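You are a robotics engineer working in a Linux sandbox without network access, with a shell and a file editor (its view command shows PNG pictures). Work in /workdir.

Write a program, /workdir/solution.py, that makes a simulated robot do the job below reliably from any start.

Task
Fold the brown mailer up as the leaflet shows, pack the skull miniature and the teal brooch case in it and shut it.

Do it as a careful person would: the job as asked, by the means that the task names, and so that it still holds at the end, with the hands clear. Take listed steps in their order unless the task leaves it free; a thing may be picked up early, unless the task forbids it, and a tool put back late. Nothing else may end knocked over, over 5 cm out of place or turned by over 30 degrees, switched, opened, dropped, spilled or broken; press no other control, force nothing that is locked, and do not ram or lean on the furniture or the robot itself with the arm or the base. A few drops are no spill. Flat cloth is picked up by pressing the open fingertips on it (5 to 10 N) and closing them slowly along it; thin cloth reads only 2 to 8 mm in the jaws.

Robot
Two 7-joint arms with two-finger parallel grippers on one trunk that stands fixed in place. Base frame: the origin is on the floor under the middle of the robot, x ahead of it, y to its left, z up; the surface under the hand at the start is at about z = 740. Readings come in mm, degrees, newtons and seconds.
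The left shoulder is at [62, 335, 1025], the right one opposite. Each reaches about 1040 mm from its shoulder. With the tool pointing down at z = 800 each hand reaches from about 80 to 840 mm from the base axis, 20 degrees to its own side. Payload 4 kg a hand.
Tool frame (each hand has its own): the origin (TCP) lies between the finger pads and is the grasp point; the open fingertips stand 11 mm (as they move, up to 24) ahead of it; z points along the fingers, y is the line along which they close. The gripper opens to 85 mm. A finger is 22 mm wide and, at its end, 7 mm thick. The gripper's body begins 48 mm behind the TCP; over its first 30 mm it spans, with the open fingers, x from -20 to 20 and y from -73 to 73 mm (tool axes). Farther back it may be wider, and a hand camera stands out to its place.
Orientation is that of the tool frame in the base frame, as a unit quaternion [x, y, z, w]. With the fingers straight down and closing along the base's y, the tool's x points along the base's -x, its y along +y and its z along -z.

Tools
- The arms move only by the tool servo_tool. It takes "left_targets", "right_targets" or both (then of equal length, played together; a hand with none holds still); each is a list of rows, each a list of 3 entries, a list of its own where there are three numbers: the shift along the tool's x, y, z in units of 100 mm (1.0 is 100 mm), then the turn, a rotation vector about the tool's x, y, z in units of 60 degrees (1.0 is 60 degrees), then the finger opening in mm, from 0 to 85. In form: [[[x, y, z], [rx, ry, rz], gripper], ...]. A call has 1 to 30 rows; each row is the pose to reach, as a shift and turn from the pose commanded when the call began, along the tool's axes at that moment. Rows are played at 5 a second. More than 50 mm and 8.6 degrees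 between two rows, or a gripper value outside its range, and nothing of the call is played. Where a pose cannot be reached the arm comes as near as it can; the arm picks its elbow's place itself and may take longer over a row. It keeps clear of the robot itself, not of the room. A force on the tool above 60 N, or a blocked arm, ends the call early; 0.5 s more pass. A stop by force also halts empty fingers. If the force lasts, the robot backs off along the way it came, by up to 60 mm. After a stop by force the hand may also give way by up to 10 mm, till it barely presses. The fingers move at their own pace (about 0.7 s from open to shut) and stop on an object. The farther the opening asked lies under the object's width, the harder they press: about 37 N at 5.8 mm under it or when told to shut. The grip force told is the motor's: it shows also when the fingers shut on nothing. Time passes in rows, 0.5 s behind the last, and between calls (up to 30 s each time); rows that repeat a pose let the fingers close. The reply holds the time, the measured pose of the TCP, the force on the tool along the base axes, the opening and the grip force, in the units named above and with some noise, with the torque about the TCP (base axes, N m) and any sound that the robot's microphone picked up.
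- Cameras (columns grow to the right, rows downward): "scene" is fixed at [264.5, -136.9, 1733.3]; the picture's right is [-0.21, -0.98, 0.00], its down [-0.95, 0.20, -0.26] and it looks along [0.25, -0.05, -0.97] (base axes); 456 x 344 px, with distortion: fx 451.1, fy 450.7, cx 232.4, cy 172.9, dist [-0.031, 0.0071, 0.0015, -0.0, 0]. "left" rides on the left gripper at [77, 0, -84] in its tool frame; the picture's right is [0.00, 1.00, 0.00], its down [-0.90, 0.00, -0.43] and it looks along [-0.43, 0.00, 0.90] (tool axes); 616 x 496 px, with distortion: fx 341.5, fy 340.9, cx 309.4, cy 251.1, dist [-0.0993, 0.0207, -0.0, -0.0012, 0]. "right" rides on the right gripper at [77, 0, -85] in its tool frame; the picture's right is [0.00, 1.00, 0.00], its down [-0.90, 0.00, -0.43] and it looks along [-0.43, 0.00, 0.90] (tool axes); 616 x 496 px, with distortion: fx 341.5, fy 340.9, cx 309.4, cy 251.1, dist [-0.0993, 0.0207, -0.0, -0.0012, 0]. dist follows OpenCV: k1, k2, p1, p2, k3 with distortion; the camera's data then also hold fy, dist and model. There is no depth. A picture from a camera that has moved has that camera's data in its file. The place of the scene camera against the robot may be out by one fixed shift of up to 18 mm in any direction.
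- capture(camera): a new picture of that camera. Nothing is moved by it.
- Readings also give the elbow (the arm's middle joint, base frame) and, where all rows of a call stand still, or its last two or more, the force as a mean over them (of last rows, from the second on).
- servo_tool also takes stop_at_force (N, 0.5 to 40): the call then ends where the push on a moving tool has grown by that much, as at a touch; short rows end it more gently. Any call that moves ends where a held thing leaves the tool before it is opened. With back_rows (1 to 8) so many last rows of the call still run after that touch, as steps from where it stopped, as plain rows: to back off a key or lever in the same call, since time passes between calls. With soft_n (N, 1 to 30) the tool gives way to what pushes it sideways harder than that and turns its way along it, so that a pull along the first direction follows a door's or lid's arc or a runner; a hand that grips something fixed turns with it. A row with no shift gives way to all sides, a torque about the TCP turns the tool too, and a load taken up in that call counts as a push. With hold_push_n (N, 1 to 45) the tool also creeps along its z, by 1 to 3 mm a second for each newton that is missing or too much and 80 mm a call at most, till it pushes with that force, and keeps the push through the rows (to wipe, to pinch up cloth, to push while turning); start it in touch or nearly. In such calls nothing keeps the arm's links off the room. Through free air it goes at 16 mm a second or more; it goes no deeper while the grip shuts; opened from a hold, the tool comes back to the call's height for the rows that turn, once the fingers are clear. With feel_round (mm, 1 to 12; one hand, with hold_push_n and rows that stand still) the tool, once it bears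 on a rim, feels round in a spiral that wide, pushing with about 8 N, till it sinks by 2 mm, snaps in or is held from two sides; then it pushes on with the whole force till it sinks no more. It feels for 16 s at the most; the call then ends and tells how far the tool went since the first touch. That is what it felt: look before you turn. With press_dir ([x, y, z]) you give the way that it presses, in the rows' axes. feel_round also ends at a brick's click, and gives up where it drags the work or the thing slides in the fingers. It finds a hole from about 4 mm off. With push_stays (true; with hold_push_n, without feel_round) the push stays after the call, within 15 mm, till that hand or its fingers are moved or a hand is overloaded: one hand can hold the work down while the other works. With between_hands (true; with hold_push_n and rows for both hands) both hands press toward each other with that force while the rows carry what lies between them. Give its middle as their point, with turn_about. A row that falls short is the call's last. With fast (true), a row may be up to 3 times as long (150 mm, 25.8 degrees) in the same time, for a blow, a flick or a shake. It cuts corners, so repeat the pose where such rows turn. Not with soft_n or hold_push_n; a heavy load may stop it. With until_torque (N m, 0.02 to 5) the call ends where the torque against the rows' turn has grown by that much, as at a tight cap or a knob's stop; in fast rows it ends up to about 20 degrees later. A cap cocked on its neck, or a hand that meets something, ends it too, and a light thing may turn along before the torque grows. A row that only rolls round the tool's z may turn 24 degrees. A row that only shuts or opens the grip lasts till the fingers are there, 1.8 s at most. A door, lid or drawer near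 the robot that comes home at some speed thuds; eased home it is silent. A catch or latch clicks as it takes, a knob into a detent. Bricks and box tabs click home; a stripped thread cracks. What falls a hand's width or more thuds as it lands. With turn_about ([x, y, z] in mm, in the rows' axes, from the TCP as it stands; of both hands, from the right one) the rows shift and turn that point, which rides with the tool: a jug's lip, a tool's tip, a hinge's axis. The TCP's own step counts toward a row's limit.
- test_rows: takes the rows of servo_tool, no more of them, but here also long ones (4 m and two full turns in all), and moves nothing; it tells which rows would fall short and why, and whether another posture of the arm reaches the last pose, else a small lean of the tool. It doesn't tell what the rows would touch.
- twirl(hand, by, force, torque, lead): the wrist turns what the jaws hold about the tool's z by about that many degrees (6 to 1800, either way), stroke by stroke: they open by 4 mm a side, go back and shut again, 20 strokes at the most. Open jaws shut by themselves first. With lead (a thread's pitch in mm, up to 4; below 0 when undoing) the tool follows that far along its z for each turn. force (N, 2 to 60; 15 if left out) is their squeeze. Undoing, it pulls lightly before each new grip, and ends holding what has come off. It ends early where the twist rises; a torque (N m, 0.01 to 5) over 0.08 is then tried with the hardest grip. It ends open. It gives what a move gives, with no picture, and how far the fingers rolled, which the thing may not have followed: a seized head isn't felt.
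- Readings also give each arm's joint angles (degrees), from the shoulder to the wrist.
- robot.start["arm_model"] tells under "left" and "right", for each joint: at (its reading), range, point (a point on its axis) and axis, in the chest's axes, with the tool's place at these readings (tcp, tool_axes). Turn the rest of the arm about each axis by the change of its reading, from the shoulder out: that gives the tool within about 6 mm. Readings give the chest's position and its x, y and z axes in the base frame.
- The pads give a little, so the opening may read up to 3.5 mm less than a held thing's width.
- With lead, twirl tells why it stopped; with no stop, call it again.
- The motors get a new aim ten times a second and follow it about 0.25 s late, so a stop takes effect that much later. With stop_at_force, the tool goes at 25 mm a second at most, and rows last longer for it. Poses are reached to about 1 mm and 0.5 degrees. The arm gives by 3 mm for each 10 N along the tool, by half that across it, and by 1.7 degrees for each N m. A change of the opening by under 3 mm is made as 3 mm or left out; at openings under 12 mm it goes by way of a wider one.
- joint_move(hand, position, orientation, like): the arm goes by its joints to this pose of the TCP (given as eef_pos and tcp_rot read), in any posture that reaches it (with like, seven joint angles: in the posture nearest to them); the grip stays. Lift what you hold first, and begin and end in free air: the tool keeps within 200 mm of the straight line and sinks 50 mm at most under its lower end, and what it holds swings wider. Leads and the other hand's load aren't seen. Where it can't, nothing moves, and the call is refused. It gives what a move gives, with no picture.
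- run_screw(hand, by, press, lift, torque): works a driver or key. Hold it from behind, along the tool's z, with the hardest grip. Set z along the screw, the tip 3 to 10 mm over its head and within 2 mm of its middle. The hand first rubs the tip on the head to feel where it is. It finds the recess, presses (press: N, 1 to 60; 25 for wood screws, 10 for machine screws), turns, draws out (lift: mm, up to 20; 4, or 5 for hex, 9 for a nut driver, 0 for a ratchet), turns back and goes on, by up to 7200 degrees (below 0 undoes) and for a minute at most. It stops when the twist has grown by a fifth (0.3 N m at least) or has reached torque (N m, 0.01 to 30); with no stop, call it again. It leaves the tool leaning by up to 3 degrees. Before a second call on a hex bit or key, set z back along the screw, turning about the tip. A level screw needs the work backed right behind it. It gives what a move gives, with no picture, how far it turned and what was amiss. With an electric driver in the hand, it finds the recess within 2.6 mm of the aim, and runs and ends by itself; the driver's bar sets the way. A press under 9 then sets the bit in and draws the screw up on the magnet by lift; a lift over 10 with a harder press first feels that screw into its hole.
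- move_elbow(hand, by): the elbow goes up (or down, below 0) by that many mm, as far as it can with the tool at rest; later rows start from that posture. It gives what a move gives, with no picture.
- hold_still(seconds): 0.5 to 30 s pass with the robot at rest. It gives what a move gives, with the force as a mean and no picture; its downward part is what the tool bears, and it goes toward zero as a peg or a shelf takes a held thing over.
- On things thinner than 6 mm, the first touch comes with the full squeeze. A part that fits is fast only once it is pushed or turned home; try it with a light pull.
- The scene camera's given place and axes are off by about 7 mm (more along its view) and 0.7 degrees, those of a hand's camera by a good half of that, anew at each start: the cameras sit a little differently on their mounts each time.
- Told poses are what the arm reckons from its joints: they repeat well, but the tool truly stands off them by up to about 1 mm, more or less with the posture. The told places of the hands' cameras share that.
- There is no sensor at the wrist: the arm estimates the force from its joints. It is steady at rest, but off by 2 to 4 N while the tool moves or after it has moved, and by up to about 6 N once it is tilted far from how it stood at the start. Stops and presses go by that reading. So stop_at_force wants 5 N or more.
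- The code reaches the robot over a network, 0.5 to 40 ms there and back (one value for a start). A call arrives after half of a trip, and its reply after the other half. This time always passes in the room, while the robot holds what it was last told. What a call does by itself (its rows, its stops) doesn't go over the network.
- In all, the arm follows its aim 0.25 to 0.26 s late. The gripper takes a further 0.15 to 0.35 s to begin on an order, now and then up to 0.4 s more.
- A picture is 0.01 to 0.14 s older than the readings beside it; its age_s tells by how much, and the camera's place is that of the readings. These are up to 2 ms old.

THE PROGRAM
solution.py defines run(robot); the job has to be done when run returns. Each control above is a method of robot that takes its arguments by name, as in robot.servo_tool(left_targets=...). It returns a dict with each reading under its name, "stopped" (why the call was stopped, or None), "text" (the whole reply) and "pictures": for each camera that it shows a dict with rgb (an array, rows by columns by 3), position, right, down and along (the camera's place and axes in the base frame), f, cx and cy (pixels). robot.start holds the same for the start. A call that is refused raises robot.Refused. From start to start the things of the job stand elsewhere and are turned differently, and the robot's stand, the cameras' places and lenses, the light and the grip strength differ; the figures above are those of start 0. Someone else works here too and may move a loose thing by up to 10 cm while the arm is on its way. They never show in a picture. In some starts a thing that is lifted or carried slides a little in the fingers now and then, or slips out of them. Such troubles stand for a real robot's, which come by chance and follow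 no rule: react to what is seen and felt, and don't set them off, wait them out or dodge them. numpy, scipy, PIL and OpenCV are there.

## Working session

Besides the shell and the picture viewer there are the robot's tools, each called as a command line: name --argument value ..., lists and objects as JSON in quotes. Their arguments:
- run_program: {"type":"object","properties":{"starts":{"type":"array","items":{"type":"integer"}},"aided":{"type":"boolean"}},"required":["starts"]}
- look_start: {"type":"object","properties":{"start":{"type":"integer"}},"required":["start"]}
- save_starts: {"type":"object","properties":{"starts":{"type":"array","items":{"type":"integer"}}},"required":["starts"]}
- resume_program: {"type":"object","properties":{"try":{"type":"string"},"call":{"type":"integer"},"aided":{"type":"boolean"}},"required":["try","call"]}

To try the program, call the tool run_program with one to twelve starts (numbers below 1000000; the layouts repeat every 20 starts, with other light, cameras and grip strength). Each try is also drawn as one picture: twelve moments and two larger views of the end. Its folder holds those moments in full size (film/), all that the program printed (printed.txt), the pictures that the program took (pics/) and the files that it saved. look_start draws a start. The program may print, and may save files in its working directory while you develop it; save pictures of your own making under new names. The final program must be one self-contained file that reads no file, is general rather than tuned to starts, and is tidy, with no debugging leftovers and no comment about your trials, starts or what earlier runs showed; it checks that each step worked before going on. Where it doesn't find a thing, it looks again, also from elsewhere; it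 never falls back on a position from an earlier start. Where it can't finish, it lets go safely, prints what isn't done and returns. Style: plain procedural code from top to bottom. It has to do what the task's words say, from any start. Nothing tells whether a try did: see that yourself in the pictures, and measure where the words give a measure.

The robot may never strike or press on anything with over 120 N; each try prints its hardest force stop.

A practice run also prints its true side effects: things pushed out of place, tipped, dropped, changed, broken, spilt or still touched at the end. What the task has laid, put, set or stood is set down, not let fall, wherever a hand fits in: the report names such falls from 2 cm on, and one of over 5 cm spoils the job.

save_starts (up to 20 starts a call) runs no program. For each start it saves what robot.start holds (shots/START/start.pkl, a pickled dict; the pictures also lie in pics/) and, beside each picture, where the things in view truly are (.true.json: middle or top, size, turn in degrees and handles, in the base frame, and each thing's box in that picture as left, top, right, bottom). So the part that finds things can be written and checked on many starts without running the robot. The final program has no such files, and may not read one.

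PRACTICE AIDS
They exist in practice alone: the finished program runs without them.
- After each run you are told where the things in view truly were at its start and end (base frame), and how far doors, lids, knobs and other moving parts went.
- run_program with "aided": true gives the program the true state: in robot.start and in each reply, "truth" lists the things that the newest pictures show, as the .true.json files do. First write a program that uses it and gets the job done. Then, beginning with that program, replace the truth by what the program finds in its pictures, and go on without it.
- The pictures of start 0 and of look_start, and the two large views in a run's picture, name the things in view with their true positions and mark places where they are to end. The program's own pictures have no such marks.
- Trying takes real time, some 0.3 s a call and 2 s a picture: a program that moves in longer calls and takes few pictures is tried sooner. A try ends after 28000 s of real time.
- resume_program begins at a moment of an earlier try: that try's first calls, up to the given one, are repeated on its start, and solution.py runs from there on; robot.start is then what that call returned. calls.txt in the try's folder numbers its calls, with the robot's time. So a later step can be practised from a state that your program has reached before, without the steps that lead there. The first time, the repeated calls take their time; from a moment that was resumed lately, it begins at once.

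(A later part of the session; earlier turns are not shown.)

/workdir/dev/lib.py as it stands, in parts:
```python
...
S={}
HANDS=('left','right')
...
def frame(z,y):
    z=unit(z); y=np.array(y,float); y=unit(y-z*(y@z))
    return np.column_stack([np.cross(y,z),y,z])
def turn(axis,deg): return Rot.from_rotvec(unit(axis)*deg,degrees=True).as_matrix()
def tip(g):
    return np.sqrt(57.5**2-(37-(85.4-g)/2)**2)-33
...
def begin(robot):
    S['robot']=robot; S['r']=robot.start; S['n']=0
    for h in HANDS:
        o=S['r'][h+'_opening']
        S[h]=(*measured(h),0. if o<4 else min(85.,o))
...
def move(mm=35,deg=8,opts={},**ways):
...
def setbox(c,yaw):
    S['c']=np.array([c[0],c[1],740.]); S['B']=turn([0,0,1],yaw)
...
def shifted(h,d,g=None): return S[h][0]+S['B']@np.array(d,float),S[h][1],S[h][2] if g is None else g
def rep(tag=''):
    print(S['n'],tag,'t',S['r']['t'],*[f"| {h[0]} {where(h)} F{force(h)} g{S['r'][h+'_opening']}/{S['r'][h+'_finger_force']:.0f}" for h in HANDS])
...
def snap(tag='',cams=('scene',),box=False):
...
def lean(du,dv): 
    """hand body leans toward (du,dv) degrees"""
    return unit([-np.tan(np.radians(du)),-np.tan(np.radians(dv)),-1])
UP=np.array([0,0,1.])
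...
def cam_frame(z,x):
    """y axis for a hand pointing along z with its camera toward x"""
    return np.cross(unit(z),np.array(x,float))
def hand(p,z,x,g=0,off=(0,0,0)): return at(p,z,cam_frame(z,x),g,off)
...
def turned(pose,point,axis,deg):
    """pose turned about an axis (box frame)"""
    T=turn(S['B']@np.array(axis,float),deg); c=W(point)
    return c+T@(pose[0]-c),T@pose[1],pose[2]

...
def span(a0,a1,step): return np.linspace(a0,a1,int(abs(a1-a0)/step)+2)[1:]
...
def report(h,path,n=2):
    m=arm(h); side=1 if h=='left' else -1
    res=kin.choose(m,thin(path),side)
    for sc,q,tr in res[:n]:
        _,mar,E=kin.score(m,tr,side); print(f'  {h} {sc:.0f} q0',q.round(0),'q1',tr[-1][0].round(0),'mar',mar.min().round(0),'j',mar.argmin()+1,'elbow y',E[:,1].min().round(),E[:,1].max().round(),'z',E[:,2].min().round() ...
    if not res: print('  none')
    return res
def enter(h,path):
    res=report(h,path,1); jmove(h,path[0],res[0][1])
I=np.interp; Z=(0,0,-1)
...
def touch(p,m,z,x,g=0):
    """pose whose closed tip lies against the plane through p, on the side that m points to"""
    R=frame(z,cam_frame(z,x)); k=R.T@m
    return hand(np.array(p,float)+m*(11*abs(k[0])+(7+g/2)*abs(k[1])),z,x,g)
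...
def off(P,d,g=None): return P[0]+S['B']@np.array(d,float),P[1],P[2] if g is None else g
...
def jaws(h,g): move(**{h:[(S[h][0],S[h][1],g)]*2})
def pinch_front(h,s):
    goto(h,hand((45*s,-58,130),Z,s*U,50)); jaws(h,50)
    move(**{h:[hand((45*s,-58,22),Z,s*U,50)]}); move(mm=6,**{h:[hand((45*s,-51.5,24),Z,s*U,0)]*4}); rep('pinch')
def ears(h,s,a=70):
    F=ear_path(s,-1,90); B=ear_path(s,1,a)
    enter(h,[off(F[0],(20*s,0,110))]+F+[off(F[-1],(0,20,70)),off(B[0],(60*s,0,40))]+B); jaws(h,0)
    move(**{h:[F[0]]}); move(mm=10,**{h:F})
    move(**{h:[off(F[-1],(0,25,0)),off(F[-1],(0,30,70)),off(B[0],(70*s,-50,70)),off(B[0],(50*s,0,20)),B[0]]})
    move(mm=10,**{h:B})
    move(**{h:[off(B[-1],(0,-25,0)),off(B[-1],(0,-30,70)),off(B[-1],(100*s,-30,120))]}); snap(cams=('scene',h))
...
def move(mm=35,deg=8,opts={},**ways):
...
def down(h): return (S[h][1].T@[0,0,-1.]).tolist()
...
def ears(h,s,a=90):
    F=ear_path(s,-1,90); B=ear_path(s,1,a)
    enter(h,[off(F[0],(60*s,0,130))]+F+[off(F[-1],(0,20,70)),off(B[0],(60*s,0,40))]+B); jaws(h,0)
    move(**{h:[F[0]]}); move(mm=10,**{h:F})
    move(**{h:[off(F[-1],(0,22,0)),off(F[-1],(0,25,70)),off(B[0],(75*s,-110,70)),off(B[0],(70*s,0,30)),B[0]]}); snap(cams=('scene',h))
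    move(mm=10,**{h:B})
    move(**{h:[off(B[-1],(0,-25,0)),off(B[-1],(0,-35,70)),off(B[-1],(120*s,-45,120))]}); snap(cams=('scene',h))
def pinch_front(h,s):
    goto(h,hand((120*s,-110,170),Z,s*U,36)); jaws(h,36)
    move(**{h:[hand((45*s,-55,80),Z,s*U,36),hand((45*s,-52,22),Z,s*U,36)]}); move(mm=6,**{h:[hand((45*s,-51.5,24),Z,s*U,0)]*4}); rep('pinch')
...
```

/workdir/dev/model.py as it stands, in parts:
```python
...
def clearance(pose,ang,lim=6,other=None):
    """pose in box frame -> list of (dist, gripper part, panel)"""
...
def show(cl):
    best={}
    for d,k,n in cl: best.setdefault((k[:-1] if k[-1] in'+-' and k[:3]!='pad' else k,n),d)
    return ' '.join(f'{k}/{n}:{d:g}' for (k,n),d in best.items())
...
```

```bash
cd /workdir; python3 - <<'E'
s=open('dev/lib.py').read()
s+='''
def side_path(s,x=-V,v=-7):
    def P(u,w,ln,g,face):
        z=lean(s*ln,0); R=frame(z,cam_frame(z,x)); k=np.sign(R[:,1]@(-s*U))
        return hand((s*u,v,w),z,x,g,(0,k*(g/2+face),0))
    A=[]
    for a in span(0,88,5):
        t=np.radians(a); A.append(P(83.2+103*np.cos(t)+1.4*np.sin(t),1.4+103*np.sin(t)-1.4*np.cos(t)+I(a,[0,20],[10,0]),I(a,[30,88],[48,25]),0,7))
    B=[]
    for a in span(0,90,7):
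        t=np.radians(90+a); B.append(P(83.2+45*np.cos(t)+1.4*np.sin(t),59.5+45*np.sin(t)-1.4*np.cos(t),I(a,[0,80],[25,3]),I(a,[0,80],[0,62]),7))
    C=[]
    for a in span(0,66,7):
        t=np.radians(a); r=I(a,[0,50],[38,50]); u=76.3-r*np.cos(t)-1.4*np.sin(t); g=max(84.6+I(a,[0,45,66],[16,6,1])-u,0)
        C.append(P(u,59.5-r*np.sin(t)+1.4*np.cos(t),I(a,[0,45],[3,0]),g,0))
    D=[hand((s*(84.6-max(g,9.7)/2),v,10),Z,x,g) for g in (24,24,20,20,16,16,12,12,8,8,8)]
    return A,B,C,D
def roll(h,s,pivot):
    o=HANDS[h=='left']
    A,B,C,D=side_path(s)
    out=off(A[0],(35*s,0,4))
    enter(h,[off(out,(0,0,130)),out]+A+B+C); jaws(h,0)
    H=S[o]
    move(**{h:[out],o:[off(turned(H,(-s*pivot,0,0),V,-s*np.degrees(42/(pivot+200))),(0,0,-1))]})
    move(mm=15,**{h:[A[0]]}); rep('under')
    move(mm=8,**{o:[H]})
    move(mm=12,**{h:A}); move(mm=8,**{h:B+C}); rep('C'); snap(cams=('scene',h))
    move(mm=8,**{h:D}); rep('squeezed'); snap(cams=(h,))
    move(**{h:[hand((s*80,-7,10),Z,-V,34)]*3+[hand((s*80,-7,75),Z,-V,34),hand((s*78,-7,72),Z,-V,0)]}); jaws(h,0); snap(cams=(h,))
    move(mm=2,**{h:[hand((s*78,-7,52),Z,-V,0)]}); rep('seated')
    move(**{h:[hand((s*78,-7,85),Z,-V,0)]}); snap(cams=('scene',h))
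def leave_front(h,s):
    jaws(h,30); move(**{h:[shifted(h,(0,0,60)),shifted(h,(120*s,-50,130))]})
'''
open('dev/lib.py','w').write(s)
E
cat > solution.py <<'E'
import sys; sys.path.insert(0,'/workdir/dev')
from lib import *
def run(robot):
    begin(robot); setbox([510,60],-90)
    move(left=[shifted('left',(-120,-60,80))])
    leave_front('right',1)
    pinch_front('left',-1); snap()
    ears('right',1)
    roll('right',1,85)
    move(right=[shifted('right',(120,-60,80))]); snap(cams=('scene','right'))
E
```

```text
(no output)
```

resume_program --try "035_start18" --call 155 --aided true

```text
start 18: the program ran to its end; ended at 330 s after 42 calls; force stops 0; side effects: art mailer front is still touched; picture: runs/036_start18/film.png
truly, at the start (base frame, mm): brown mailer middle [589.0, 18.0, 741.0], turned -86.0 degrees; skull miniature middle [520.0, -220.0, 748.0], turned -165.0 degrees; brown mailer inside top [593.0, 19.0, 743.0], turned -86.0 degrees; teal brooch case middle [613.0, -260.0, 748.0], turned 87.0 degrees; brown mailer right inner wall middle [600.0, -158.0, 741.0], turned to -0.0 degrees (shut 90.0, open 0.0); brown mailer right front ear middle [517.0, -89.0, 741.0], turned to -0.0 degrees (shut 90.0, open 0.0); brown mailer left front ear middle [504.0, 116.0, 741.0], turned to -0.0 degrees (shut 90.0, open 0.0); brown mailer right wall top middle [598.0, -126.0, 741.0], turned to -0.0 degrees (shut 90.0, open 0.0); brown mailer front wall middle [509.0, 13.0, 741.0], turned to 0.0 degrees (shut 90.0, open 0.0); brown mailer right outer wall middle [596.0, -94.0, 741.0], turned to -0.0 degrees (shut 90.0, open 0.0); brown mailer left outer wall middle [583.0, 131.0, 741.0], turned to -0.0 degrees (shut 90.0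, open 0.0); brown mailer left wall top middle [581.0, 163.0, 741.0], turned to -0.0 degrees (shut 90.0, open 0.0); brown mailer left inner wall middle [579.0, 194.0, 741.0], turned to -0.0 degrees (shut 90.0, open 0.0); leaflet middle [802.0, -325.0, 873.0], turned -90.0 degrees; brown mailer left back ear middle [662.0, 125.0, 741.0], turned to 0.0 degrees (shut 90.0, open 0.0); brown mailer right back ear middle [675.0, -79.0, 741.0], turned to 0.0 degrees (shut 90.0, open 0.0)
truly, at the end (base frame, mm): brown mailer middle [510.0, 60.0, 741.0], turned -90.0 degrees; skull miniature middle [504.0, -225.0, 748.0], turned -144.0 degrees; brown mailer inside top [514.0, 60.0, 743.0], turned -90.0 degrees; teal brooch case middle [613.0, -260.0, 748.0], turned 87.0 degrees; brown mailer left front ear middle [481.0, 140.0, 769.0], turned to 89.4 degrees (shut 90.0, open 0.0); brown mailer left inner wall middle [510.0, 136.0, 771.0], turned to 88.7 degrees (shut 90.0, open 0.0); brown mailer front wall middle [459.0, 60.0, 770.0], turned to 90.2 degrees (shut 90.0, open 0.0); brown mailer left wall top middle [510.0, 140.0, 799.0], turned to 90.5 degrees (shut 90.0, open 0.0); brown mailer left outer wall middle [510.0, 143.0, 771.0], turned to 89.5 degrees (shut 90.0, open 0.0); brown mailer left back ear middle [539.0, 140.0, 769.0], turned to 89.4 degrees (shut 90.0, open 0.0); brown mailer back wall middle [562.0, 60.0, 771.0], turned to 89.3 degrees (shut 90.0, open 0.0); brown mailer left lid wing middle [561.0, 153.0, 850.0], turned to 1.2 degrees (shut 90.0, open 0.0); brown mailer lid middle [562.0, 60.0, 849.0], turned to 0.9 degrees (shut 90.0, open 0.0); brown mailer right inner wall middle [510.0, -17.0, 771.0], turned to 86.8 degrees (shut 90.0, open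 0.0); brown mailer right wall top middle [510.0, -20.0, 799.0], turned to 92.5 degrees (shut 90.0, open 0.0); brown mailer right outer wall middle [510.0, -24.0, 771.0], turned to 89.5 degrees (shut 90.0, open 0.0)
truly, parts that move: brown mailer right inner wall turns from 90 (shut) to 0 (open) degrees: -0 at the start, -0 to 108.9 on the way, 86.8 at the end; brown mailer right front ear turns from 90 (shut) to 0 (open) degrees: -0 at the start, -28.3 to 172 on the way, 89.4 at the end; brown mailer left front ear turns from 90 (shut) to 0 (open) degrees: -0 at the start, -0 to 89.5 on the way, 89.4 at the end; brown mailer right wall top turns from 90 (shut) to 0 (open) degrees: -0 at the start, -0 to 99.1 on the way, 92.5 at the end; brown mailer front wall turns from 90 (shut) to 0 (open) degrees: 0 at the start, 0 to 90.2 on the way, 90.2 at the end; brown mailer right outer wall turns from 90 (shut) to 0 (open) degrees: -0 at the start, -0 to 90.4 on the way, 89.5 at the end; brown mailer left outer wall turns from 90 (shut) to 0 (open) degrees: -0 at the start, -0 to 90 on the way, 89.5 at the end; brown mailer left wall top turns from 90 (shut) to 0 (open) degrees: -0 at the start, -0 to 90.6 on the way, 90.5 at the end
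     left [ 14.  14.   1. 114. -16.  49. -93.] [162.9, 308.8, 1432.0]
7 pinch t 269.9 | l [-49.9 -51.6  24. ] F[-1.4 -0.3  0.3] g2.7/32 | r [ 169.4 -102.4  155.2] F[-1.3  0.   0.2] g30.0/0
8 SNAP  ([510.0, 60.0, 742.0], -90.0, 0) BW=89 FW=90 LFE=89 LIW=89 LLW=1 LOW=90 LWT=91 L=1 RBE=-38 RFE=-28 ROW=1
  right 2 q0 [   9.   62.   40.   66.  104. -107.   40.] q1 [ 45.  30.  42. 113. 121. -51.  32.] mar 6.0 j 4 elbow y -276.0 -49.0 z 1133.0
14 SNAP ear end ([511.0, 60.0, 742.0], -90.0, 0) BW=89 FW=90 LBE=89 LFE=89 LIW=89 LOW=90 LWT=91 L=1 RBE=171 RFE=-28 ROW=1 RWT=1
17 SNAP back ear ([510.0, 60.0, 742.0], -90.0, 0) BW=89 FW=90 LBE=89 LFE=89 LIW=89 LLW=1 LOW=90 LWT=91 L=1 RFE=-28 RIW=1 ROW=1 RWT=1
21 SNAP front ear ([510.0, 59.0, 742.0], -90.0, 0) BW=89 FW=90 LBE=89 LFE=89 LIW=89 LLW=1 LOW=90 LWT=91 L=1 RBE=87 RFE=87 RIW=1 ROW=1 RWT=1
  right 23 q0 [  3.  39.  20. 105. 117. -73.  54.] q1 [ 56.  53.  36.  85. 145. -54. -10.] mar 30.0 j 5 elbow y -334.0 -55.0 z 1267.0
25 under t 308.4 | l [-53.9 -51.1  28.5] F[ 0.4 -1.4  1.5] g2.7/31 | r [190.3  -7.3  10.9] F[-0.6 -0.5 -1.1] g0.0/29
28 C t 318.8 | l [-50.3 -51.9  23.9] F[ 0.7 -1.5 -0.7] g2.7/31 | r [70.  -6.8 14.7] F[-0.6  1.6  2.9] g29.7/2
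30 SNAP  ([510.0, 60.0, 742.0], -90.0, 0) BW=89 FW=90 LBE=89 LFE=89 LIW=89 LOW=90 LWT=91 RBE=90 RFE=90 RIW=56 ROW=90 RWT=99
31 squeezed t 321.7 | l [-50.3 -51.8  23.9] F[ 0.6 -0.9 -0.2] g2.7/31 | r [80.  -6.4 13.1] F[-0.2 -0.4  6.3] g9.2/31
32 SNAP  ([510.0, 60.0, 741.0], -90.0, 0) FW=90 LBE=89 LFE=89 LIW=89 LOW=90 LWT=91 RBE=90 RFE=90 RIW=109 ROW=90 RWT=71
35 SNAP  ([510.0, 60.0, 742.0], -90.0, 0) FW=90 LFE=89 LIW=89 LOW=90 LWT=91 L=1 RBE=90 RFE=90 RIW=102 ROW=90 RWT=78
   ! 36 ['heard: click']
36 seated t 327.5 | l [-50.2 -51.6  23.9] F[ 1.6 -0.4 -0.1] g2.7/31 | r [76.6 -7.1 59.9] F[ 1.4 -3.5 14.2] g0.0/25
39 SNAP  ([510.0, 60.0, 742.0], -90.0, 0) FW=90 LFE=89 LIW=89 LOW=90 LWT=91 L=1 RBE=89 RFE=89 RIW=87 ROW=90 RWT=92
42 SNAP  ([510.0, 60.0, 742.0], -90.0, 0) BW=89 FW=90 LBE=89 LFE=89 LIW=89 LLW=1 LOW=90 LWT=90 L=1 RFE=89 RIW=87 ROW=90 RWT=92
```

```bash
cd /workdir; cat >> dev/lib.py <<'E'
def wing_path(s):
    z=lean(s*72,0); R=frame(z,cam_frame(z,UP)); k=np.sign(R[:,1]@(-V)); P=[]
    for b in np.r_[-15,span(-15,165,10)]:
        t=np.radians(b); r=37
        u=71.5+r*np.cos(t)+1.4*np.sin(t)+I(b,[0,60,120,160],[-6,3,3,0]); v=51.5-r*np.sin(t)+1.4*np.cos(t)
        g=I(b,[-15,60],[30,48]) if b<90 else 58-v if b<140 else I(b,[140,165],[58,55])-v
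        P.append(hand((s*u,v,119),z,UP,g,(0,k*(g/2+I(b,[75,105],[7,0])),0)))
    return [off(P[0],(90*s,15,20)),off(P[0],(0,12,0))]+P+[hand((s*36,50,119),z,UP,0)]*3
def flap_path(u,top):
    P=[]
    for a in np.r_[-15,span(-15,top,10)]:
        t=np.radians(a); m=np.array([0,np.cos(t),np.sin(t)])
        P.append(touch(np.array([u,51.5-35*np.sin(t),158.8+35*np.cos(t)])+1.4*m,m,lean(u/3,0),-V))
    return [off(P[0],(-40,-60,70)),off(P[0],(0,10,50))]+P+[off(P[-1],(0,-20,20)),off(P[-1],(-30,-35,90))]
E
cat > dev/t1.py <<'E'
from lib import *
import model
setbox([0,0],0); S['c'][2]=0
base=dict(BW=90,FW=90,**{a+b:90 for a in'LR' for b in('FE','BE','OW','WT','IW')})
H=hand((-50,-51.5,24),lean(-12,0),-U,0)
Wp=wing_path(1); bs=[0,0]+list(np.maximum(0,np.r_[-15,span(-15,165,10)]))+[175]*3
for P,b in zip(Wp,bs): print(round(b),(P[0]+P[1][:,2]*tip(P[2])).round(0),round(P[2]),model.show(model.clearance(P,{**base,'RLW':b},10,H)))
F=flap_path(-25,112); bs=[0,0]+list(np.maximum(0,np.r_[-15,span(-15,112,10)]))+[70,57]
for P,b in zip(F,bs): print(round(b),(P[0]+P[1][:,2]*tip(P[2])).round(0),round(P[2]),model.show(model.clearance(P,{**base,'RLW':175,'TF':b},10,Wp[-1])))
setbox([510,60],-90)
report('right',wing_path(1)); report('left',wing_path(-1)); report('left',flap_path(-25,112))
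E
cd dev; python3 t1.py | cut -c1-170
```

```text
0 [191.  99. 139.] 30 
0 [101.  96. 119.] 30 
0 [101.  84. 119.] 30 fol/RLW:3.2 pad-/RLW:9
0 [102.  80. 119.] 32 fol/RLW:-1.2 pad-/RLW:3.2
4 [103.  75. 119.] 35 fol/RLW:-1.4 pad-/RLW:-1.3
13 [104.  70. 119.] 37 fol/RLW:-1.4 pad-/RLW:-1.4
23 [104.  65. 119.] 39 pad-/RLW:-1.4 fol/RLW:-0.6
32 [102.  61. 119.] 41 pad-/RLW:-1.4 fol/RLW:0.2
42 [100.  57. 119.] 44 pad-/RLW:-1.4 fol/RLW:1
51 [ 97.  53. 119.] 46 pad-/RLW:-1.1 fol/RLW:2.6
61 [ 94.  51. 119.] 48 pad-/RLW:-0.6 fol/RLW:4.1
70 [ 88.  48. 119.] 48 pad-/RLW:-0.5 fol/RLW:4.5
80 [ 82.  45. 119.] 48 pad-/RLW:-0.7 fol/RLW:4.6
89 [ 76.  42. 119.] 48 pad-/RLW:-0.5 fol/RLW:4.9
99 [ 70.  38. 119.] 43 pad-/RLW:-0.7 fol/RLW:5.8 pad+/L:6.4 pad+/RLW:7.6
108 [ 64.  37. 119.] 42 pad-/RLW:-0.4 pad+/L:5.1 pad+/RLW:6 fol/RLW:7.1
118 [ 59.  38. 119.] 40 pad-/RLW:-0.3 pad+/L:5.1 pad+/RLW:5.9 fol/RLW:7.9
127 [ 53.  40. 119.] 37 pad-/RLW:-0.7 pad+/L:5.2 pad+/RLW:5.7 fol/RLW:8.1 fol/L:9.4
137 [ 47.  42. 119.] 33 pad-/RLW:-1.1 pad+/L:5.1 pad+/RLW:5.5 fol/RLW:8 fol/L:8.3
146 [ 43.  43. 119.] 28 pad-/RLW:-1.1 pad+/L:4.6 pad+/RLW:4.8 fol/L:7.1 fol/RLW:7.4 link/L:9 link/RLW:9.8
156 [ 39.  46. 119.] 21 pad-/RLW:-1.4 pad+/L:3.1 pad+/RLW:3.2 fol/L:5.1 fol/RLW:5.3 link/L:5.6 link/RLW:6
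165 [ 36.  48. 119.] 14 pad-/RLW:-1.1 pad+/L:1.9 pad+/RLW:1.9 link/L:3.5 link/RLW:3.6 fol/L:3.9 fol/RLW:3.9 pad-/L:9.3 link/TF:9.8
175 [ 36.  50. 119.] 0 pad+/RLW:-1.4 pad-/RLW:-1.4 fol/L:-0.9 fol/RLW:-0.8 pad+/L:-0.4 pad-/L:0.1 link/L:1.3 link/RLW:1.3 link/TF:8.9
175 [ 36.  50. 119.] 0 pad+/RLW:-1.4 pad-/RLW:-1.4 fol/L:-0.9 fol/RLW:-0.8 pad+/L:-0.4 pad-/L:0.1 link/L:1.3 link/RLW:1.3 link/TF:8.9
175 [ 36.  50. 119.] 0 pad+/RLW:-1.4 pad-/RLW:-1.4 fol/L:-0.9 fol/RLW:-0.8 pad+/L:-0.4 pad-/L:0.1 link/L:1.3 link/RLW:1.3 link/TF:8.9
0 [-65.  12. 259.] 0 
0 [-25.  82. 239.] 0 
0 [-25.  72. 189.] 0 fol/TF:7.5 pad+/TF:8.5 pad-/TF:8.5
0 [-25.  67. 193.] 0 fol/TF:2.2 pad+/TF:3.2 pad-/TF:3.2
5 [-25.  61. 195.] 0 fol/TF:-0.5 pad+/TF:-0 pad-/TF:0.1
14 [-25.  55. 196.] 0 pad+/TF:-0 pad-/TF:0.3 fol/TF:0.5
24 [-25.  48. 196.] 0 pad+/TF:-0 pad-/TF:0.4 fol/TF:1.5
34 [-25.  41. 194.] 0 pad+/TF:-0 pad-/TF:0.6 fol/TF:2.4
44 [-25.  35. 191.] 0 pad+/TF:-0 pad-/TF:0.7 fol/TF:3.3
53 [-25.  29. 187.] 0 pad+/TF:-0.1 pad-/TF:0.8 fol/TF:4.1
63 [-25.  24. 181.] 0 pad+/TF:-0.1 pad-/TF:0.9 fol/TF:4.8
73 [-25.  20. 174.] 0 pad+/TF:-0.1 pad-/TF:1 fol/TF:5.3
83 [-25.  17. 167.] 0 pad+/TF:-0.1 pad-/TF:1 fol/TF:5.7
92 [-25.  16. 160.] 0 pad+/TF:-0.1 pad-/TF:1 fol/TF:5.8
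102 [-25.  16. 156.] 0 pad+/TF:-0.1 pad-/TF:1 fol/TF:5.5
112 [-25.  17. 152.] 0 pad+/TF:-0.1 pad-/TF:0.9 fol/TF:5.1
70 [-25.  -3. 172.] 0 pad+/TF:-1.4 pad-/TF:-1.4 fol/TF:-0.8
57 [-55. -18. 242.] 0 
  right 21 q0 [-12.  61.  -0.  81. 111. -83. -38.] q1 [  0.  59.  -7.  95.  98. -67. -28.] mar 34.0 j 6 elbow y -413.0 -335.0 z 1224.0
  right 20 q0 [ -1.  62.  20.  81.  99. -96. -34.] q1 [ 13.  59.  15.  95.  88. -83. -28.] mar 21.0 j 6 elbow y -344.0 -253.0 z 1217.0
  left 24 q0 [-24.  64.  -0.  71. 119. -93. -40.] q1 [-13.  59.  -5.  94. 110. -75. -29.] mar 24.0 j 6 elbow y 416.0 486.0 z 1207.0
  left 22 q0 [-24.  64.   0.  71. -61.  92. 140.] q1 [-13.  59.  -5.  94. -70.  75. 151.] mar 22.0 j 7 elbow y 416.0 486.0 z 1207.0
  left 23 q0 [ -5.  31. -40.  77.  13.  74. 147.] q1 [ -5.  29. -41.  84.  12.  69. 144.] mar 28.0 j 7 elbow y 321.0 355.0 z 1335.0
  left 19 q0 [ 43.  29.  40.  79. 153. -79.  -1.] q1 [ 48.  26.  41.  87. 154. -73.  -2.] mar 21.0 j 5 elbow y 157.0 195.0 z 1340.0
```

```bash
cd /workdir; cat >> dev/lib.py <<'E'
def lid_pts(lam,th,a,b):
    l,t=np.radians([lam,lam+th])
    e=lambda x:np.array([0,-np.sin(x),np.cos(x)]); n=lambda x:np.array([0,np.cos(x),np.sin(x)])
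    C=np.array([0,51.5,59.4])+99.4*e(l)
    return C-a*e(l)+1.4*n(l),C+b*e(t)+1.4*n(t)
def shut_path(s):
    x=s*U; P=[]; tags=[]
    for lam in np.r_[-10,span(-10,40,5)]:
        th=I(lam,[0,45],[62,68]); _,f=lid_pts(lam,th,18,35); P.append(hand(f+23*V,Z,x,46)); tags.append((lam,th))
    for k in np.linspace(0,1,12):
        lam=I(k,[0,0.7,1],[45,59,72]); th=I(k,[0,0.7,1],[68,111,106])
        r,f=lid_pts(lam,th,I(k,[0,0.7],[18,28]),I(k,[0,0.7],[35,24])); d=r-f
        P.append(hand((r+f)/2,np.cross(d,U),x,np.linalg.norm(d))); tags.append((lam,th))
    for lam,g,tilt in ((73,45,10),(75,56,0),(80,56,0),(85,56,0),(90,56,0),(93,56,0)):
        r,_=lid_pts(lam,90,26,0); d=turn(U,tilt+1e-6)@V
        P.append(hand(r-d*g/2,np.cross(d,U),x,g)); tags.append((lam,I(lam,[72,90],[101,90])))
    return P,tags
E
cat > dev/t1.py <<'E'
from lib import *
import model
setbox([0,0],0); S['c'][2]=0
base=dict(BW=90,FW=90,RLW=88,LLW=88,**{a+b:90 for a in'LR' for b in('FE','BE','OW','WT','IW')})
P,T=shut_path(1)
for p,(l,t) in zip(P,T): print(round(l),round(t),(p[0]+p[1][:,2]*tip(p[2])).round(0),round(p[2]),p[1][:,2].round(2)*10,model.show(model.clearance(p,{**base,'L':max(l,0),'TF':t},10)))
setbox([510,60],-90)
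report('right',shut_path(1)[0]); report('right',shut_path(-1)[0]);report('left',shut_path(1)[0]); report('left',shut_path(-1)[0])
E
cd dev; python3 t1.py | cut -c1-170 | tail -30
cd ..; cat > solution.py <<'E'
import sys; sys.path.insert(0,'/workdir/dev')
from lib import *
def wing(h,s):
    P=wing_path(s); enter(h,[off(P[0],(0,-40,60))]+P); jaws(h,30)
    move(**{h:P[:3]}); move(mm=10,**{h:P[2:10]}); snap('wing',cams=('scene',h))
    move(mm=10,**{h:P[10:]}); rep('wing'); snap('wing',cams=('scene',h))
def leave_wing(h,s):
    z=S[h][1][:,2]; z=S['B'].T@z
    move(mm=10,**{h:[hand((s*40,42,119),z,UP,40),hand((s*85,38,119),z,UP,48)]}); move(**{h:[hand((s*200,38,160),z,UP,48)]})
def run(robot):
    begin(robot); setbox([510,60],-90)
    wing('right',1)
    leave_front('left',-1)
    F=flap_path(-25,112); enter('left',F); jaws('left',0)
    move(left=F[:3]); move(mm=10,left=F[2:-2]); snap('flap',cams=('scene','right')); move(left=F[-2:]+[off(F[-1],(-150,0,0))]); snap('flap',cams=('scene','right'))
    wing('left',-1)
    leave_wing('right',1); snap(cams=('scene','right')); leave_wing('left',-1); snap(cams=('scene','right','left'),box=True)
    P,T=shut_path(1); enter('right',[off(P[0],(100,0,60))]+P); jaws('right',46)
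    move(right=[off(P[0],(0,0,30)),P[0]])
    move(mm=8,right=P[:12]); rep(); snap(cams=('left',))
    move(mm=4,right=P[12:21]); rep(); snap(cams=('left',))
    move(mm=4,right=P[21:24]); rep(); snap(cams=('left',))
    move(mm=4,right=P[24:]); rep(); snap(cams=('left',))
    move(right=[shifted('right',(0,0,100))]); snap(cams=('left','right','scene'))
    S['robot'].hold_still(seconds=10); snap(cams=('left',))
E
```

```text
26 66 [  0.  -5. 149.] 46 [  0.   0. -10.] pad+/TF:0 fol/TF:6.2 pad-/L:8.5
31 66 [  0. -11. 142.] 46 [  0.   0. -10.] pad+/TF:0 pad-/L:6.6 fol/TF:6.9
35 67 [  0. -18. 134.] 46 [  0.   0. -10.] pad+/TF:0 pad-/L:4.5 fol/TF:7.4
40 67 [  0. -23. 126.] 46 [  0.   0. -10.] pad+/TF:0 pad-/L:2.1 fol/TF:8
45 68 [  0. -28. 118.] 46 [  0.    0.1 -10. ] pad+/TF:-0.2 pad-/L:-0.2 fol/TF:8.2 fol/L:9.3
47 74 [  0. -28. 113.] 45 [  0.    0.8 -10. ] pad+/TF:0.1 pad-/L:0.1 fol/TF:8.7 fol/L:9.7
49 79 [  0. -28. 110.] 43 [ 0.   1.4 -9.9] pad+/TF:-0 pad-/L:-0 fol/TF:8.9 fol/L:9.6
50 85 [  0. -28. 106.] 41 [ 0.   1.9 -9.8] pad+/TF:-0.1 pad-/L:-0.1 fol/TF:9.1 fol/L:9.5
52 90 [  0. -27. 102.] 39 [ 0.   2.4 -9.7] pad+/TF:-0.1 pad-/L:-0.1 fol/TF:9.3 fol/L:9.5
54 96 [  0. -26.  99.] 37 [ 0.   2.7 -9.6] pad+/TF:-0.1 pad-/L:-0.1 fol/TF:9.4 fol/L:9.5
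56 102 [  0. -25.  97.] 35 [ 0.   3.  -9.5] pad+/TF:-0.1 pad-/L:-0.1 fol/TF:9.5 fol/L:9.5
58 107 [  0. -25.  94.] 33 [ 0.   3.2 -9.5] pad+/TF:-0.1 pad-/L:-0.1 fol/TF:9.5 fol/L:9.5
60 111 [  0. -25.  91.] 32 [ 0.   3.4 -9.4] pad+/TF:-0 pad-/L:-0 fol/TF:9.4 fol/L:9.6
64 109 [  0. -27.  85.] 33 [ 0.   3.9 -9.2] pad+/TF:0.2 pad-/L:0.2 fol/TF:9.7 fol/L:9.8
68 108 [  0. -29.  80.] 33 [ 0.   4.4 -9. ] pad+/TF:-0.1 pad-/L:-0.1 fol/TF:9.4 fol/L:9.5
72 106 [  0. -31.  74.] 34 [ 0.   4.9 -8.7] pad-/L:0.1 pad+/TF:0.2 pad+/FW:3.8 fol/FW:9.3 fol/TF:9.7 fol/L:9.7
73 100 [  0. -40.  78.] 45 [ 0.   1.7 -9.8] pad-/L:0 fol/L:8.8
75 99 [  0. -47.  80.] 56 [  0.   0. -10.] pad-/L:0 fol/L:7.7
80 96 [  0. -49.  74.] 56 [  0.   0. -10.] pad-/L:0 fol/L:7.2
85 93 [  0. -49.  67.] 56 [  0.   0. -10.] pad-/L:0 fol/L:6.6
90 90 [  0. -50.  61.] 56 [  0.   0. -10.] pad-/L:0 fol/L:6
93 90 [  0. -50.  57.] 56 [  0.   0. -10.] pad-/L:-0.4 fol/L:5.6
  right 23 q0 [  44.   53.   20.   44.  -16.   85. -120.] q1 [  52.   47.   15.   80.  -13.   54. -124.] mar 32.0 j 6 elbow y -102.0 -40.0 z 1278.0
  right 23 q0 [  25.   57.  -40.   42. -147.  -88.   39.] q1 [  25.   53.  -37.   79. -147.  -59.   22.] mar 27.0 j 5 elbow y -210.0 -139.0 z 1257.0
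  right 24 q0 [ 31.  54. -20.  43.  16.  85.  46.] q1 [ 33.  49. -21.  79.  19.  55.  32.] mar 32.0 j 6 elbow y -177.0 -99.0 z 1275.0
  right 24 q0 [37. 52.  0. 43.  0. 84. 53.] q1 [42. 47. -4. 80.  4. 54. 43.] mar 33.0 j 6 elbow y -141.0 -66.0 z 1282.0
  left 23 q0 [ 18.  43. -20.  64.  14.  75.  53.] q1 [ 19.  42. -24.  97.  22.  47.  38.] mar 25.0 j 4 elbow y 131.0 253.0 z 1332.0
  left 23 q0 [ 10.  47. -40.  64.  29.  78.  44.] q1 [ 13.  44. -33.  96.  30.  49.  30.] mar 25.0 j 4 elbow y 188.0 296.0 z 1312.0
  left 22 q0 [  37.   42.   20.   65.  -14.   75. -108.] q1 [  41.   39.   11.   98.  -10.   45. -115.] mar 24.0 j 4 elbow y 92.0 166.0 z 1335.0
  left 22 q0 [  46.   45.   40.   66.  -28.   78. -100.] q1 [ 56.  42.  35.  98. -31.  49. -97.] mar 24.0 j 4 elbow y 77.0 117.0 z 1318.0
```

resume_program --try "036_start18" --call 197 --aided true

```text
start 18: the program ran to its end; ended at 433 s after 55 calls; force stops 0; side effects: none; picture: runs/037_start18/film.png
truly, at the start (base frame, mm): brown mailer middle [589.0, 18.0, 741.0], turned -86.0 degrees; skull miniature middle [520.0, -220.0, 748.0], turned -165.0 degrees; brown mailer inside top [593.0, 19.0, 743.0], turned -86.0 degrees; teal brooch case middle [613.0, -260.0, 748.0], turned 87.0 degrees; brown mailer right inner wall middle [600.0, -158.0, 741.0], turned to -0.0 degrees (shut 90.0, open 0.0); brown mailer right front ear middle [517.0, -89.0, 741.0], turned to -0.0 degrees (shut 90.0, open 0.0); brown mailer left front ear middle [504.0, 116.0, 741.0], turned to -0.0 degrees (shut 90.0, open 0.0); brown mailer right wall top middle [598.0, -126.0, 741.0], turned to -0.0 degrees (shut 90.0, open 0.0); brown mailer front wall middle [509.0, 13.0, 741.0], turned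 to 0.0 degrees (shut 90.0, open 0.0); brown mailer right outer wall middle [596.0, -94.0, 741.0], turned to -0.0 degrees (shut 90.0, open 0.0); brown mailer left outer wall middle [583.0, 131.0, 741.0], turned to -0.0 degrees (shut 90.0, open 0.0); brown mailer left wall top middle [581.0, 163.0, 741.0], turned to -0.0 degrees (shut 90.0, open 0.0); brown mailer left inner wall middle [579.0, 194.0, 741.0], turned to -0.0 degrees (shut 90.0, open 0.0); leaflet middle [802.0, -325.0, 873.0], turned -90.0 degrees; brown mailer left back ear middle [662.0, 125.0, 741.0], turned to 0.0 degrees (shut 90.0, open 0.0); brown mailer right back ear middle [675.0, -79.0, 741.0], turned to 0.0 degrees (shut 90.0, open 0.0)
truly, at the end (base frame, mm): brown mailer middle [520.0, 61.0, 741.0], turned -92.0 degrees; skull miniature middle [504.0, -225.0, 748.0], turned -143.0 degrees; teal brooch case middle [613.0, -260.0, 748.0], turned 87.0 degrees; brown mailer tuck flap middle [471.0, 63.0, 868.0], turned to 37.9 degrees (shut 90.0, open 0.0); brown mailer lid middle [533.0, 61.0, 833.0], turned to 46.7 degrees (shut 90.0, open 0.0); brown mailer right lid wing middle [516.0, -6.0, 818.0], turned to 103.2 degrees (shut 90.0, open 0.0); brown mailer left lid wing middle [521.0, 130.0, 818.0], turned to 98.9 degrees (shut 90.0, open 0.0); brown mailer front wall middle [468.0, 63.0, 770.0], turned to 90.1 degrees (shut 90.0, open 0.0); brown mailer right wall top middle [517.0, -19.0, 799.0], turned to 92.0 degrees (shut 90.0, open 0.0); brown mailer left wall top middle [523.0, 141.0, 800.0], turned to 90.3 degrees (shut 90.0, open 0.0); brown mailer right inner wall middle [517.0, -15.0, 771.0], turned to 87.3 degrees (shut 90.0, open 0.0); brown mailer right outer wall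 middle [517.0, -22.0, 771.0], turned to 89.5 degrees (shut 90.0, open 0.0); brown mailer left outer wall middle [523.0, 145.0, 771.0], turned to 89.5 degrees (shut 90.0, open 0.0); press platen middle [598.0, 355.0, 761.0], turned 0.0 degrees; brown mailer back wall middle [571.0, 59.0, 771.0], turned to 91.3 degrees (shut 90.0, open 0.0); leaflet middle [802.0, 630.0, 873.0], turned -90.0 degrees
truly, parts that move: brown mailer right inner wall turns from 90 (shut) to 0 (open) degrees: -0 at the start, -0 to 98.5 on the way, 87.3 at the end; brown mailer right front ear turns from 90 (shut) to 0 (open) degrees: -0 at the start, -28.3 to 172 on the way, 89.4 at the end; brown mailer left front ear turns from 90 (shut) to 0 (open) degrees: -0 at the start, -0 to 89.5 on the way, 89.4 at the end; brown mailer right wall top turns from 90 (shut) to 0 (open) degrees: -0 at the start, -0 to 99.2 on the way, 92 at the end; brown mailer front wall turns from 90 (shut) to 0 (open) degrees: 0 at the start, 0 to 91.3 on the way, 90.1 at the end; brown mailer right outer wall turns from 90 (shut) to 0 (open) degrees: -0 at the start, -0 to 90.4 on the way, 89.5 at the end; brown mailer left outer wall turns from 90 (shut) to 0 (open) degrees: -0 at the start, -0 to 89.5 on the way, 89.5 at the end; brown mailer left wall top turns from 90 (shut) to 0 (open) degrees: -0 at the start, -0 to 90.6 on the way, 90.3 at the end
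LW=172 ROW=90 RWT=92
  left 23 q0 [ -5.  31. -40.  77.  13.  74. 147.] q1 [ -5.  29. -41.  84.  12.  69. 144.] mar 28.0 j 7 elbow y 321.0 355.0 z 1335.0
17 SNAP flap ([507.0, 64.0, 744.0], -89.0, 2) BW=90 FW=90 LIW=89 LLW=1 LWT=90 L=2 RBE=89 RFE=89 RLW=172 ROW=90 RWT=92 TF=99
20 SNAP flap ([509.0, 64.0, 743.0], -90.0, 1) BW=90 FW=90 LIW=89 LLW=1 LWT=90 RBE=89 RFE=89 RLW=172 ROW=90 RWT=92 TF=49
  left 23 q0 [-25.  55.  -0.  81. 120. -93. -39.] q1 [-13.  59.  -5.  94. 110. -75. -29.] mar 24.0 j 6 elbow y 417.0 486.0 z 1207.0
26 SNAP wing ([507.0, 63.0, 742.0], -89.0, 0) BW=90 LIW=89 LLW=45 LOW=90 LWT=90 L=-1 RBE=89 RFE=89 RIW=87 RLW=172 ROW=90 RWT=92 TF=48
27 wing t 388.4 | l [-36.6  49.6 118.6] F[-1.2 -5.5  0.1] g8.4/36 | r [ 36.5  49.8 118.8] F[ 1.3 -0.2 -0.3] g7.6/36
29 SNAP wing ([510.0, 63.0, 742.0], -90.0, 0) BW=90 LBE=89 LIW=89 LLW=172 LOW=90 LWT=90 L=-1 RBE=89 RIW=87 RLW=172 ROW=90 RWT=92 TF=48
33 SNAP  ([511.0, 62.0, 742.0], -90.0, 0) BW=90 FW=90 LBE=89 LFE=89 LIW=89 LLW=172 LOW=90 LWT=90 L=-1 RLW=104 RWT=92 TF=48
38 SNAP  ([514.0, 59.0, 741.0], -92.0, 0) LBE=89 LFE=89 LIW=89 LLW=99 LOW=90 LWT=90 RFE=89 RIW=87 RLW=103 ROW=90 RWT=92 TF=48
  right 23 q0 [  38.   42.   20.   55.  -13.   85. -113.] q1 [  52.   47.   14.   80.  -13.   55. -126.] mar 29.0 j 7 elbow y -163.0 -37.0 z 1277.0
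42  t 413.0 | l [-202.3   26.7  160.1] F[ 3.1 -3.5 -0.1] g49.1/0 | r [  0.6 -24.  127. ] F[-0.4  0.3  3.2] g45.9/1
43 SNAP  ([501.0, 60.0, 741.0], -92.0, 0) BW=91 FW=90 LIW=89 LLW=99 LOW=90 LWT=90 L=37 RIW=87 RLW=103 ROW=90 RWT=92 TF=78
44  t 416.0 | l [-202.3   26.7  160.1] F[ 3.  -3.8 -0.6] g49.1/0 | r [  0.7 -24.1  91.7] F[ 1.1 -0.4  1.5] g32.1/1
45 SNAP  ([534.0, 58.0, 741.0], -92.0, 0) BW=91 FW=90 LFE=89 LIW=89 LLW=99 LOW=90 LWT=90 L=63 RLW=103 ROW=90 RWT=92 TF=65
46  t 418.6 | l [-202.3   26.7  160.1] F[ 3.  -3.7 -0.5] g49.1/0 | r [  0.1 -30.7  73.7] F[1.8 0.9 0.7] g32.4/1
47 SNAP  ([536.0, 59.0, 742.0], -92.0, 0) BW=91 FW=90 LFE=89 LIW=89 LLW=99 LOW=90 LWT=90 L=75 RLW=103 ROW=90 RWT=92 TF=56
48  t 421.6 | l [-202.3   26.6  160.1] F[ 2.9 -4.  -0.7] g49.1/0 | r [ -0.7 -46.8  62.5] F[ 2.4  1.4 10.1] g57.2/3
49 SNAP  ([532.0, 60.0, 741.0], -92.0, 0) BW=91 FW=90 LFE=89 LIW=89 LLW=99 LOW=90 LWT=90 L=86 RLW=103 ROW=90 RWT=92 TF=35
53 SNAP  ([520.0, 61.0, 741.0], -92.0, 0) BW=91 FW=90 LFE=89 LIW=89 LLW=99 LOW=90 LWT=90 L=47 RIW=87 RLW=103 ROW=90 RWT=92 TF=38
54 SNAP  ([520.0, 61.0, 741.0], -92.0, 0) BW=91 FW=90 LLW=99 LOW=90 LWT=90 L=47 RIW=87 RLW=103 ROW=90 RWT=92 TF=38
```

```bash
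cd /workdir; cat >> dev/lib.py <<'E'
def hold_wall(h,s,n=22):
    z=lean(s*80,0); P=lambda u,w:hand((s*u,0,w),z,UP,60,(-11,0,0))
    way=[P(170,150),P(80,85),P(80,68)]
    enter(h,way); jaws(h,60); move(**{h:way})
    move(mm=2,**{h:[P(80,55)]},opts=dict(stop_at_force=6))
    move(**{h:[S[h]]*5},opts=dict(hold_push_n=n,push_stays=True,press_dir=down(h))); rep('held')
E
cat > solution.py <<'E'
import sys; sys.path.insert(0,'/workdir/dev')
from lib import *
def run(robot):
    begin(robot); setbox([514,59],-92)
    hold_wall('right',1); snap(cams=('right',),box=True)
    P,T=shut_path(-1); enter('left',[off(P[0],(-100,0,60))]+P); jaws('left',46)
    move(left=[off(P[0],(0,0,30)),P[0]])
    move(mm=8,left=P[:12]); rep(); snap(cams=('right',))
    move(mm=4,left=P[12:17]); rep(); snap(cams=('right',))
    move(mm=4,left=P[17:21]); rep(); snap(cams=('right',))
    move(mm=4,left=P[21:24]); rep(); snap(cams=('right',))
    move(mm=4,left=P[24:]); rep(); snap(cams=('right',))
    move(left=[shifted('left',(0,0,100))]); snap(cams=('left','right','scene'))
    S['robot'].hold_still(seconds=10); snap(cams=('right',))
E
```

```text
(no output)
```

resume_program --try "037_start18" --call 235 --aided true

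```text
start 18: the program ran to its end; ended at 445 s after 26 calls; force stops 0; side effects: art mailer right dust is still touched; art mailer right roll is still touched; picture: runs/038_start18/film.png
truly, at the start (base frame, mm): brown mailer middle [589.0, 18.0, 741.0], turned -86.0 degrees; skull miniature middle [520.0, -220.0, 748.0], turned -165.0 degrees; brown mailer inside top [593.0, 19.0, 743.0], turned -86.0 degrees; teal brooch case middle [613.0, -260.0, 748.0], turned 87.0 degrees; brown mailer right inner wall middle [600.0, -158.0, 741.0], turned to -0.0 degrees (shut 90.0, open 0.0); brown mailer right front ear middle [517.0, -89.0, 741.0], turned to -0.0 degrees (shut 90.0, open 0.0); brown mailer left front ear middle [504.0, 116.0, 741.0], turned to -0.0 degrees (shut 90.0, open 0.0); brown mailer right wall top middle [598.0, -126.0, 741.0], turned to -0.0 degrees (shut 90.0, open 0.0); brown mailer front wall middle [509.0, 13.0, 741.0], turned to 0.0 degrees (shut 90.0, open 0.0); brown mailer right outer wall middle [596.0, -94.0, 741.0], turned to -0.0 degrees (shut 90.0, open 0.0); brown mailer left outer wall middle [583.0, 131.0, 741.0], turned to -0.0 degrees (shut 90.0, open 0.0); brown mailer left wall top middle [581.0, 163.0, 741.0], turned to -0.0 degrees (shut 90.0, open 0.0); brown mailer left inner wall middle [579.0, 194.0, 741.0], turned to -0.0 degrees (shut 90.0, open 0.0); leaflet middle [802.0, -325.0, 873.0], turned -90.0 degrees; brown mailer left back ear middle [662.0, 125.0, 741.0], turned to 0.0 degrees (shut 90.0, open 0.0); brown mailer right back ear middle [675.0, -79.0, 741.0], turned to 0.0 degrees (shut 90.0, open 0.0)
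truly, at the end (base frame, mm): brown mailer middle [514.0, 56.0, 741.0], turned -92.0 degrees; skull miniature middle [504.0, -225.0, 748.0], turned -143.0 degrees; teal brooch case middle [613.0, -260.0, 748.0], turned 87.0 degrees; brown mailer right wall top middle [511.0, -23.0, 799.0], turned to 94.6 degrees (shut 90.0, open 0.0); brown mailer right lid wing middle [508.0, -11.0, 791.0], turned to 103.3 degrees (shut 90.0, open 0.0); brown mailer right outer wall middle [511.0, -27.0, 771.0], turned to 90.3 degrees (shut 90.0, open 0.0); brown mailer right inner wall middle [511.0, -20.0, 771.0], turned to 84.9 degrees (shut 90.0, open 0.0); brown mailer lid middle [515.0, 56.0, 811.0], turned to 75.2 degrees (shut 90.0, open 0.0); brown mailer tuck flap middle [446.0, 58.0, 809.0], turned to 45.8 degrees (shut 90.0, open 0.0); brown mailer back wall middle [565.0, 55.0, 771.0], turned to 91.3 degrees (shut 90.0, open 0.0); brown mailer front wall middle [462.0, 58.0, 770.0], turned to 90.3 degrees (shut 90.0, open 0.0); brown mailer left lid wing middle [512.0, 125.0, 791.0], turned to 99.1 degrees (shut 90.0, open 0.0); brown mailer left wall top middle [516.0, 136.0, 800.0], turned to 89.6 degrees (shut 90.0, open 0.0); brown mailer left inner wall middle [516.0, 133.0, 771.0], turned to 89.7 degrees (shut 90.0, open 0.0); brown mailer left outer wall middle [517.0, 140.0, 771.0], turned to 89.5 degrees (shut 90.0, open 0.0); press platen middle [598.0, 355.0, 761.0], turned 0.0 degrees
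truly, parts that move: brown mailer right inner wall turns from 90 (shut) to 0 (open) degrees: -0 at the start, -0 to 87.3 on the way, 84.9 at the end; brown mailer right front ear turns from 90 (shut) to 0 (open) degrees: -0 at the start, -0 to 90.1 on the way, 89.8 at the end; brown mailer left front ear turns from 90 (shut) to 0 (open) degrees: -0 at the start, -0 to -0 on the way, -0 at the end; brown mailer right wall top turns from 90 (shut) to 0 (open) degrees: -0 at the start, -0 to 94.9 on the way, 94.6 at the end; brown mailer front wall turns from 90 (shut) to 0 (open) degrees: 0 at the start, 0 to 91.3 on the way, 90.3 at the end; brown mailer right outer wall turns from 90 (shut) to 0 (open) degrees: -0 at the start, -0 to 90.5 on the way, 90.3 at the end; brown mailer left outer wall turns from 90 (shut) to 0 (open) degrees: -0 at the start, -0 to 89.5 on the way, 89.5 at the end; brown mailer left wall top turns from 90 (shut) to 0 (open) degrees: -0 at the start, -0 to 90.6 on the way, 89.6 at the end
  right 20 q0 [-13.  57.   0. 105. 104. -84. -18.] q1 [ -5.  65.  -5. 104.  94. -76. -11.] mar 33.0 j 6 elbow y -416.0 -368.0 z 1201.0
5 held t 402.8 | l [-201.7   26.2  160.1] F[ 2.9 -4.4 -1.4] g47.5/0 | r [76.9  0.  70.8] F[ 3.2 -3.2 22.5] g60.5/2
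6 SNAP  ([513.0, 56.0, 741.0], -92.0, 0) BW=90 FW=90 LIW=89 LLW=99 LWT=90 RFE=90 RIW=85 RLW=103 ROW=90 RWT=94 TF=49
  left 22 q0 [ 29.  35.  20.  66. -12.  80. -98.] q1 [  41.   39.   11.   97.   -9.   45. -114.] mar 24.0 j 4 elbow y 97.0 216.0 z 1331.0
10  t 421.6 | l [ -0.5 -23.4 127.5] F[0.3 1.6 3.9] g45.6/1 | r [73.7  1.2 70.8] F[ 3.  -2.7 22.8] g60.5/2
11 SNAP  ([513.0, 56.0, 741.0], -92.0, 0) BW=91 FW=90 LIW=89 LLW=99 LWT=90 L=36 RFE=90 RIW=84 RLW=105 ROW=90 RWT=95 TF=71
12  t 423.7 | l [ -0.5 -27.5 103. ] F[-0.8 -2.   3.2] g39.7/1 | r [73.3  1.2 70.8] F[ 2.3 -2.5 22.7] g60.5/1
13 SNAP  ([514.0, 56.0, 741.0], -92.0, 0) BW=91 FW=90 LIW=89 LLW=99 LWT=90 L=50 RFE=90 RIW=85 RLW=103 ROW=90 RWT=95 TF=89
   ! 14 ['stopped in row 4 (left hand): the held thing left the tool; the commanded pose is now the measured one']
15  t 426.5 | l [ -0.1 -26.2  92.1] F[-1.1 -3.6  5.9] g32.7/4 | r [73.3  1.3 70.8] F[ 2.1 -2.  22.4] g60.5/1
16 SNAP  ([514.0, 56.0, 741.0], -92.0, 0) BW=89 FW=90 LIW=89 LLW=99 LWT=90 L=60 RFE=90 RIW=85 RLW=103 ROW=90 RWT=94 TF=100
17  t 428.9 | l [  0.4 -28.5  88.3] F[-3.6 -7.6 29.9] g38.1/16 | r [73.3  1.3 70.8] F[ 2.1 -1.5 22. ] g60.5/0
18 SNAP  ([514.0, 56.0, 741.0], -92.0, 0) BW=90 FW=91 LIW=89 LLW=99 LWT=90 L=60 RFE=90 RIW=85 RLW=103 ROW=90 RWT=94 TF=104
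19  t 431.8 | l [  0.3 -45.   62.1] F[-0.3  2.  10.7] g57.5/4 | r [73.4  1.8 71.1] F[ 2.3 -1.5 22.3] g60.5/0
20 SNAP  ([514.0, 56.0, 741.0], -92.0, 0) FW=90 LIW=90 LLW=99 LOW=90 LWT=90 L=86 RFE=90 RIW=85 RLW=103 ROW=90 RWT=95 TF=44
24 SNAP  ([514.0, 56.0, 741.0], -92.0, 0) BW=91 FW=90 LIW=90 LLW=99 LOW=90 LWT=90 L=76 RIW=85 RLW=103 ROW=90 RWT=95 TF=46
25 SNAP  ([514.0, 56.0, 741.0], -92.0, 0) BW=91 FW=90 LIW=90 LLW=99 LOW=90 LWT=90 L=75 RIW=85 RLW=103 ROW=90 RWT=95 TF=46
```

```bash
cd /workdir; cat >> dev/lib.py <<'E'
def shut_path(s):
    x=s*U; P=[]; tags=[]
    for lam in np.r_[-10,span(-10,40,5)]:
        th=I(lam,[0,45],[62,68]); _,f=lid_pts(lam,th,18,35); P.append(hand(f+23*V,Z,x,46)); tags.append((lam,th))
    for k in np.linspace(0,1,12):
        lam=I(k,[0,0.5,0.7,1],[45,51,58,72]); th=I(k,[0,0.5,0.7,1],[68,108,116,108])
        r,f=lid_pts(lam,th,I(k,[0,0.5],[18,28]),I(k,[0,0.5,1],[35,27,24])); d=r-f
        P.append(hand((r+f)/2,np.cross(d,U),x,np.linalg.norm(d))); tags.append((lam,th))
    for lam,g,tilt in ((73,45,10),(75,56,0),(80,56,0),(85,56,0),(90,56,0),(93,56,0)):
        r,_=lid_pts(lam,90,26,0); d=turn(U,tilt+1e-6)@V
        P.append(hand(r-d*g/2,np.cross(d,U),x,g)); tags.append((lam,I(lam,[72,90],[101,90])))
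    return P,tags
E
sed -i 's/way=\[P(170,150),P(80,85),P(80,68)\]/way=[P(170,150),P(82,85),P(82,68)]/; s/\[P(80,55)\]/[P(82,55)]/' dev/lib.py
sed -i 's/P\[12:17\]/P[12:18]/; s/P\[17:21\]/P[18:21]/' solution.py
```

```text
(no output)
```

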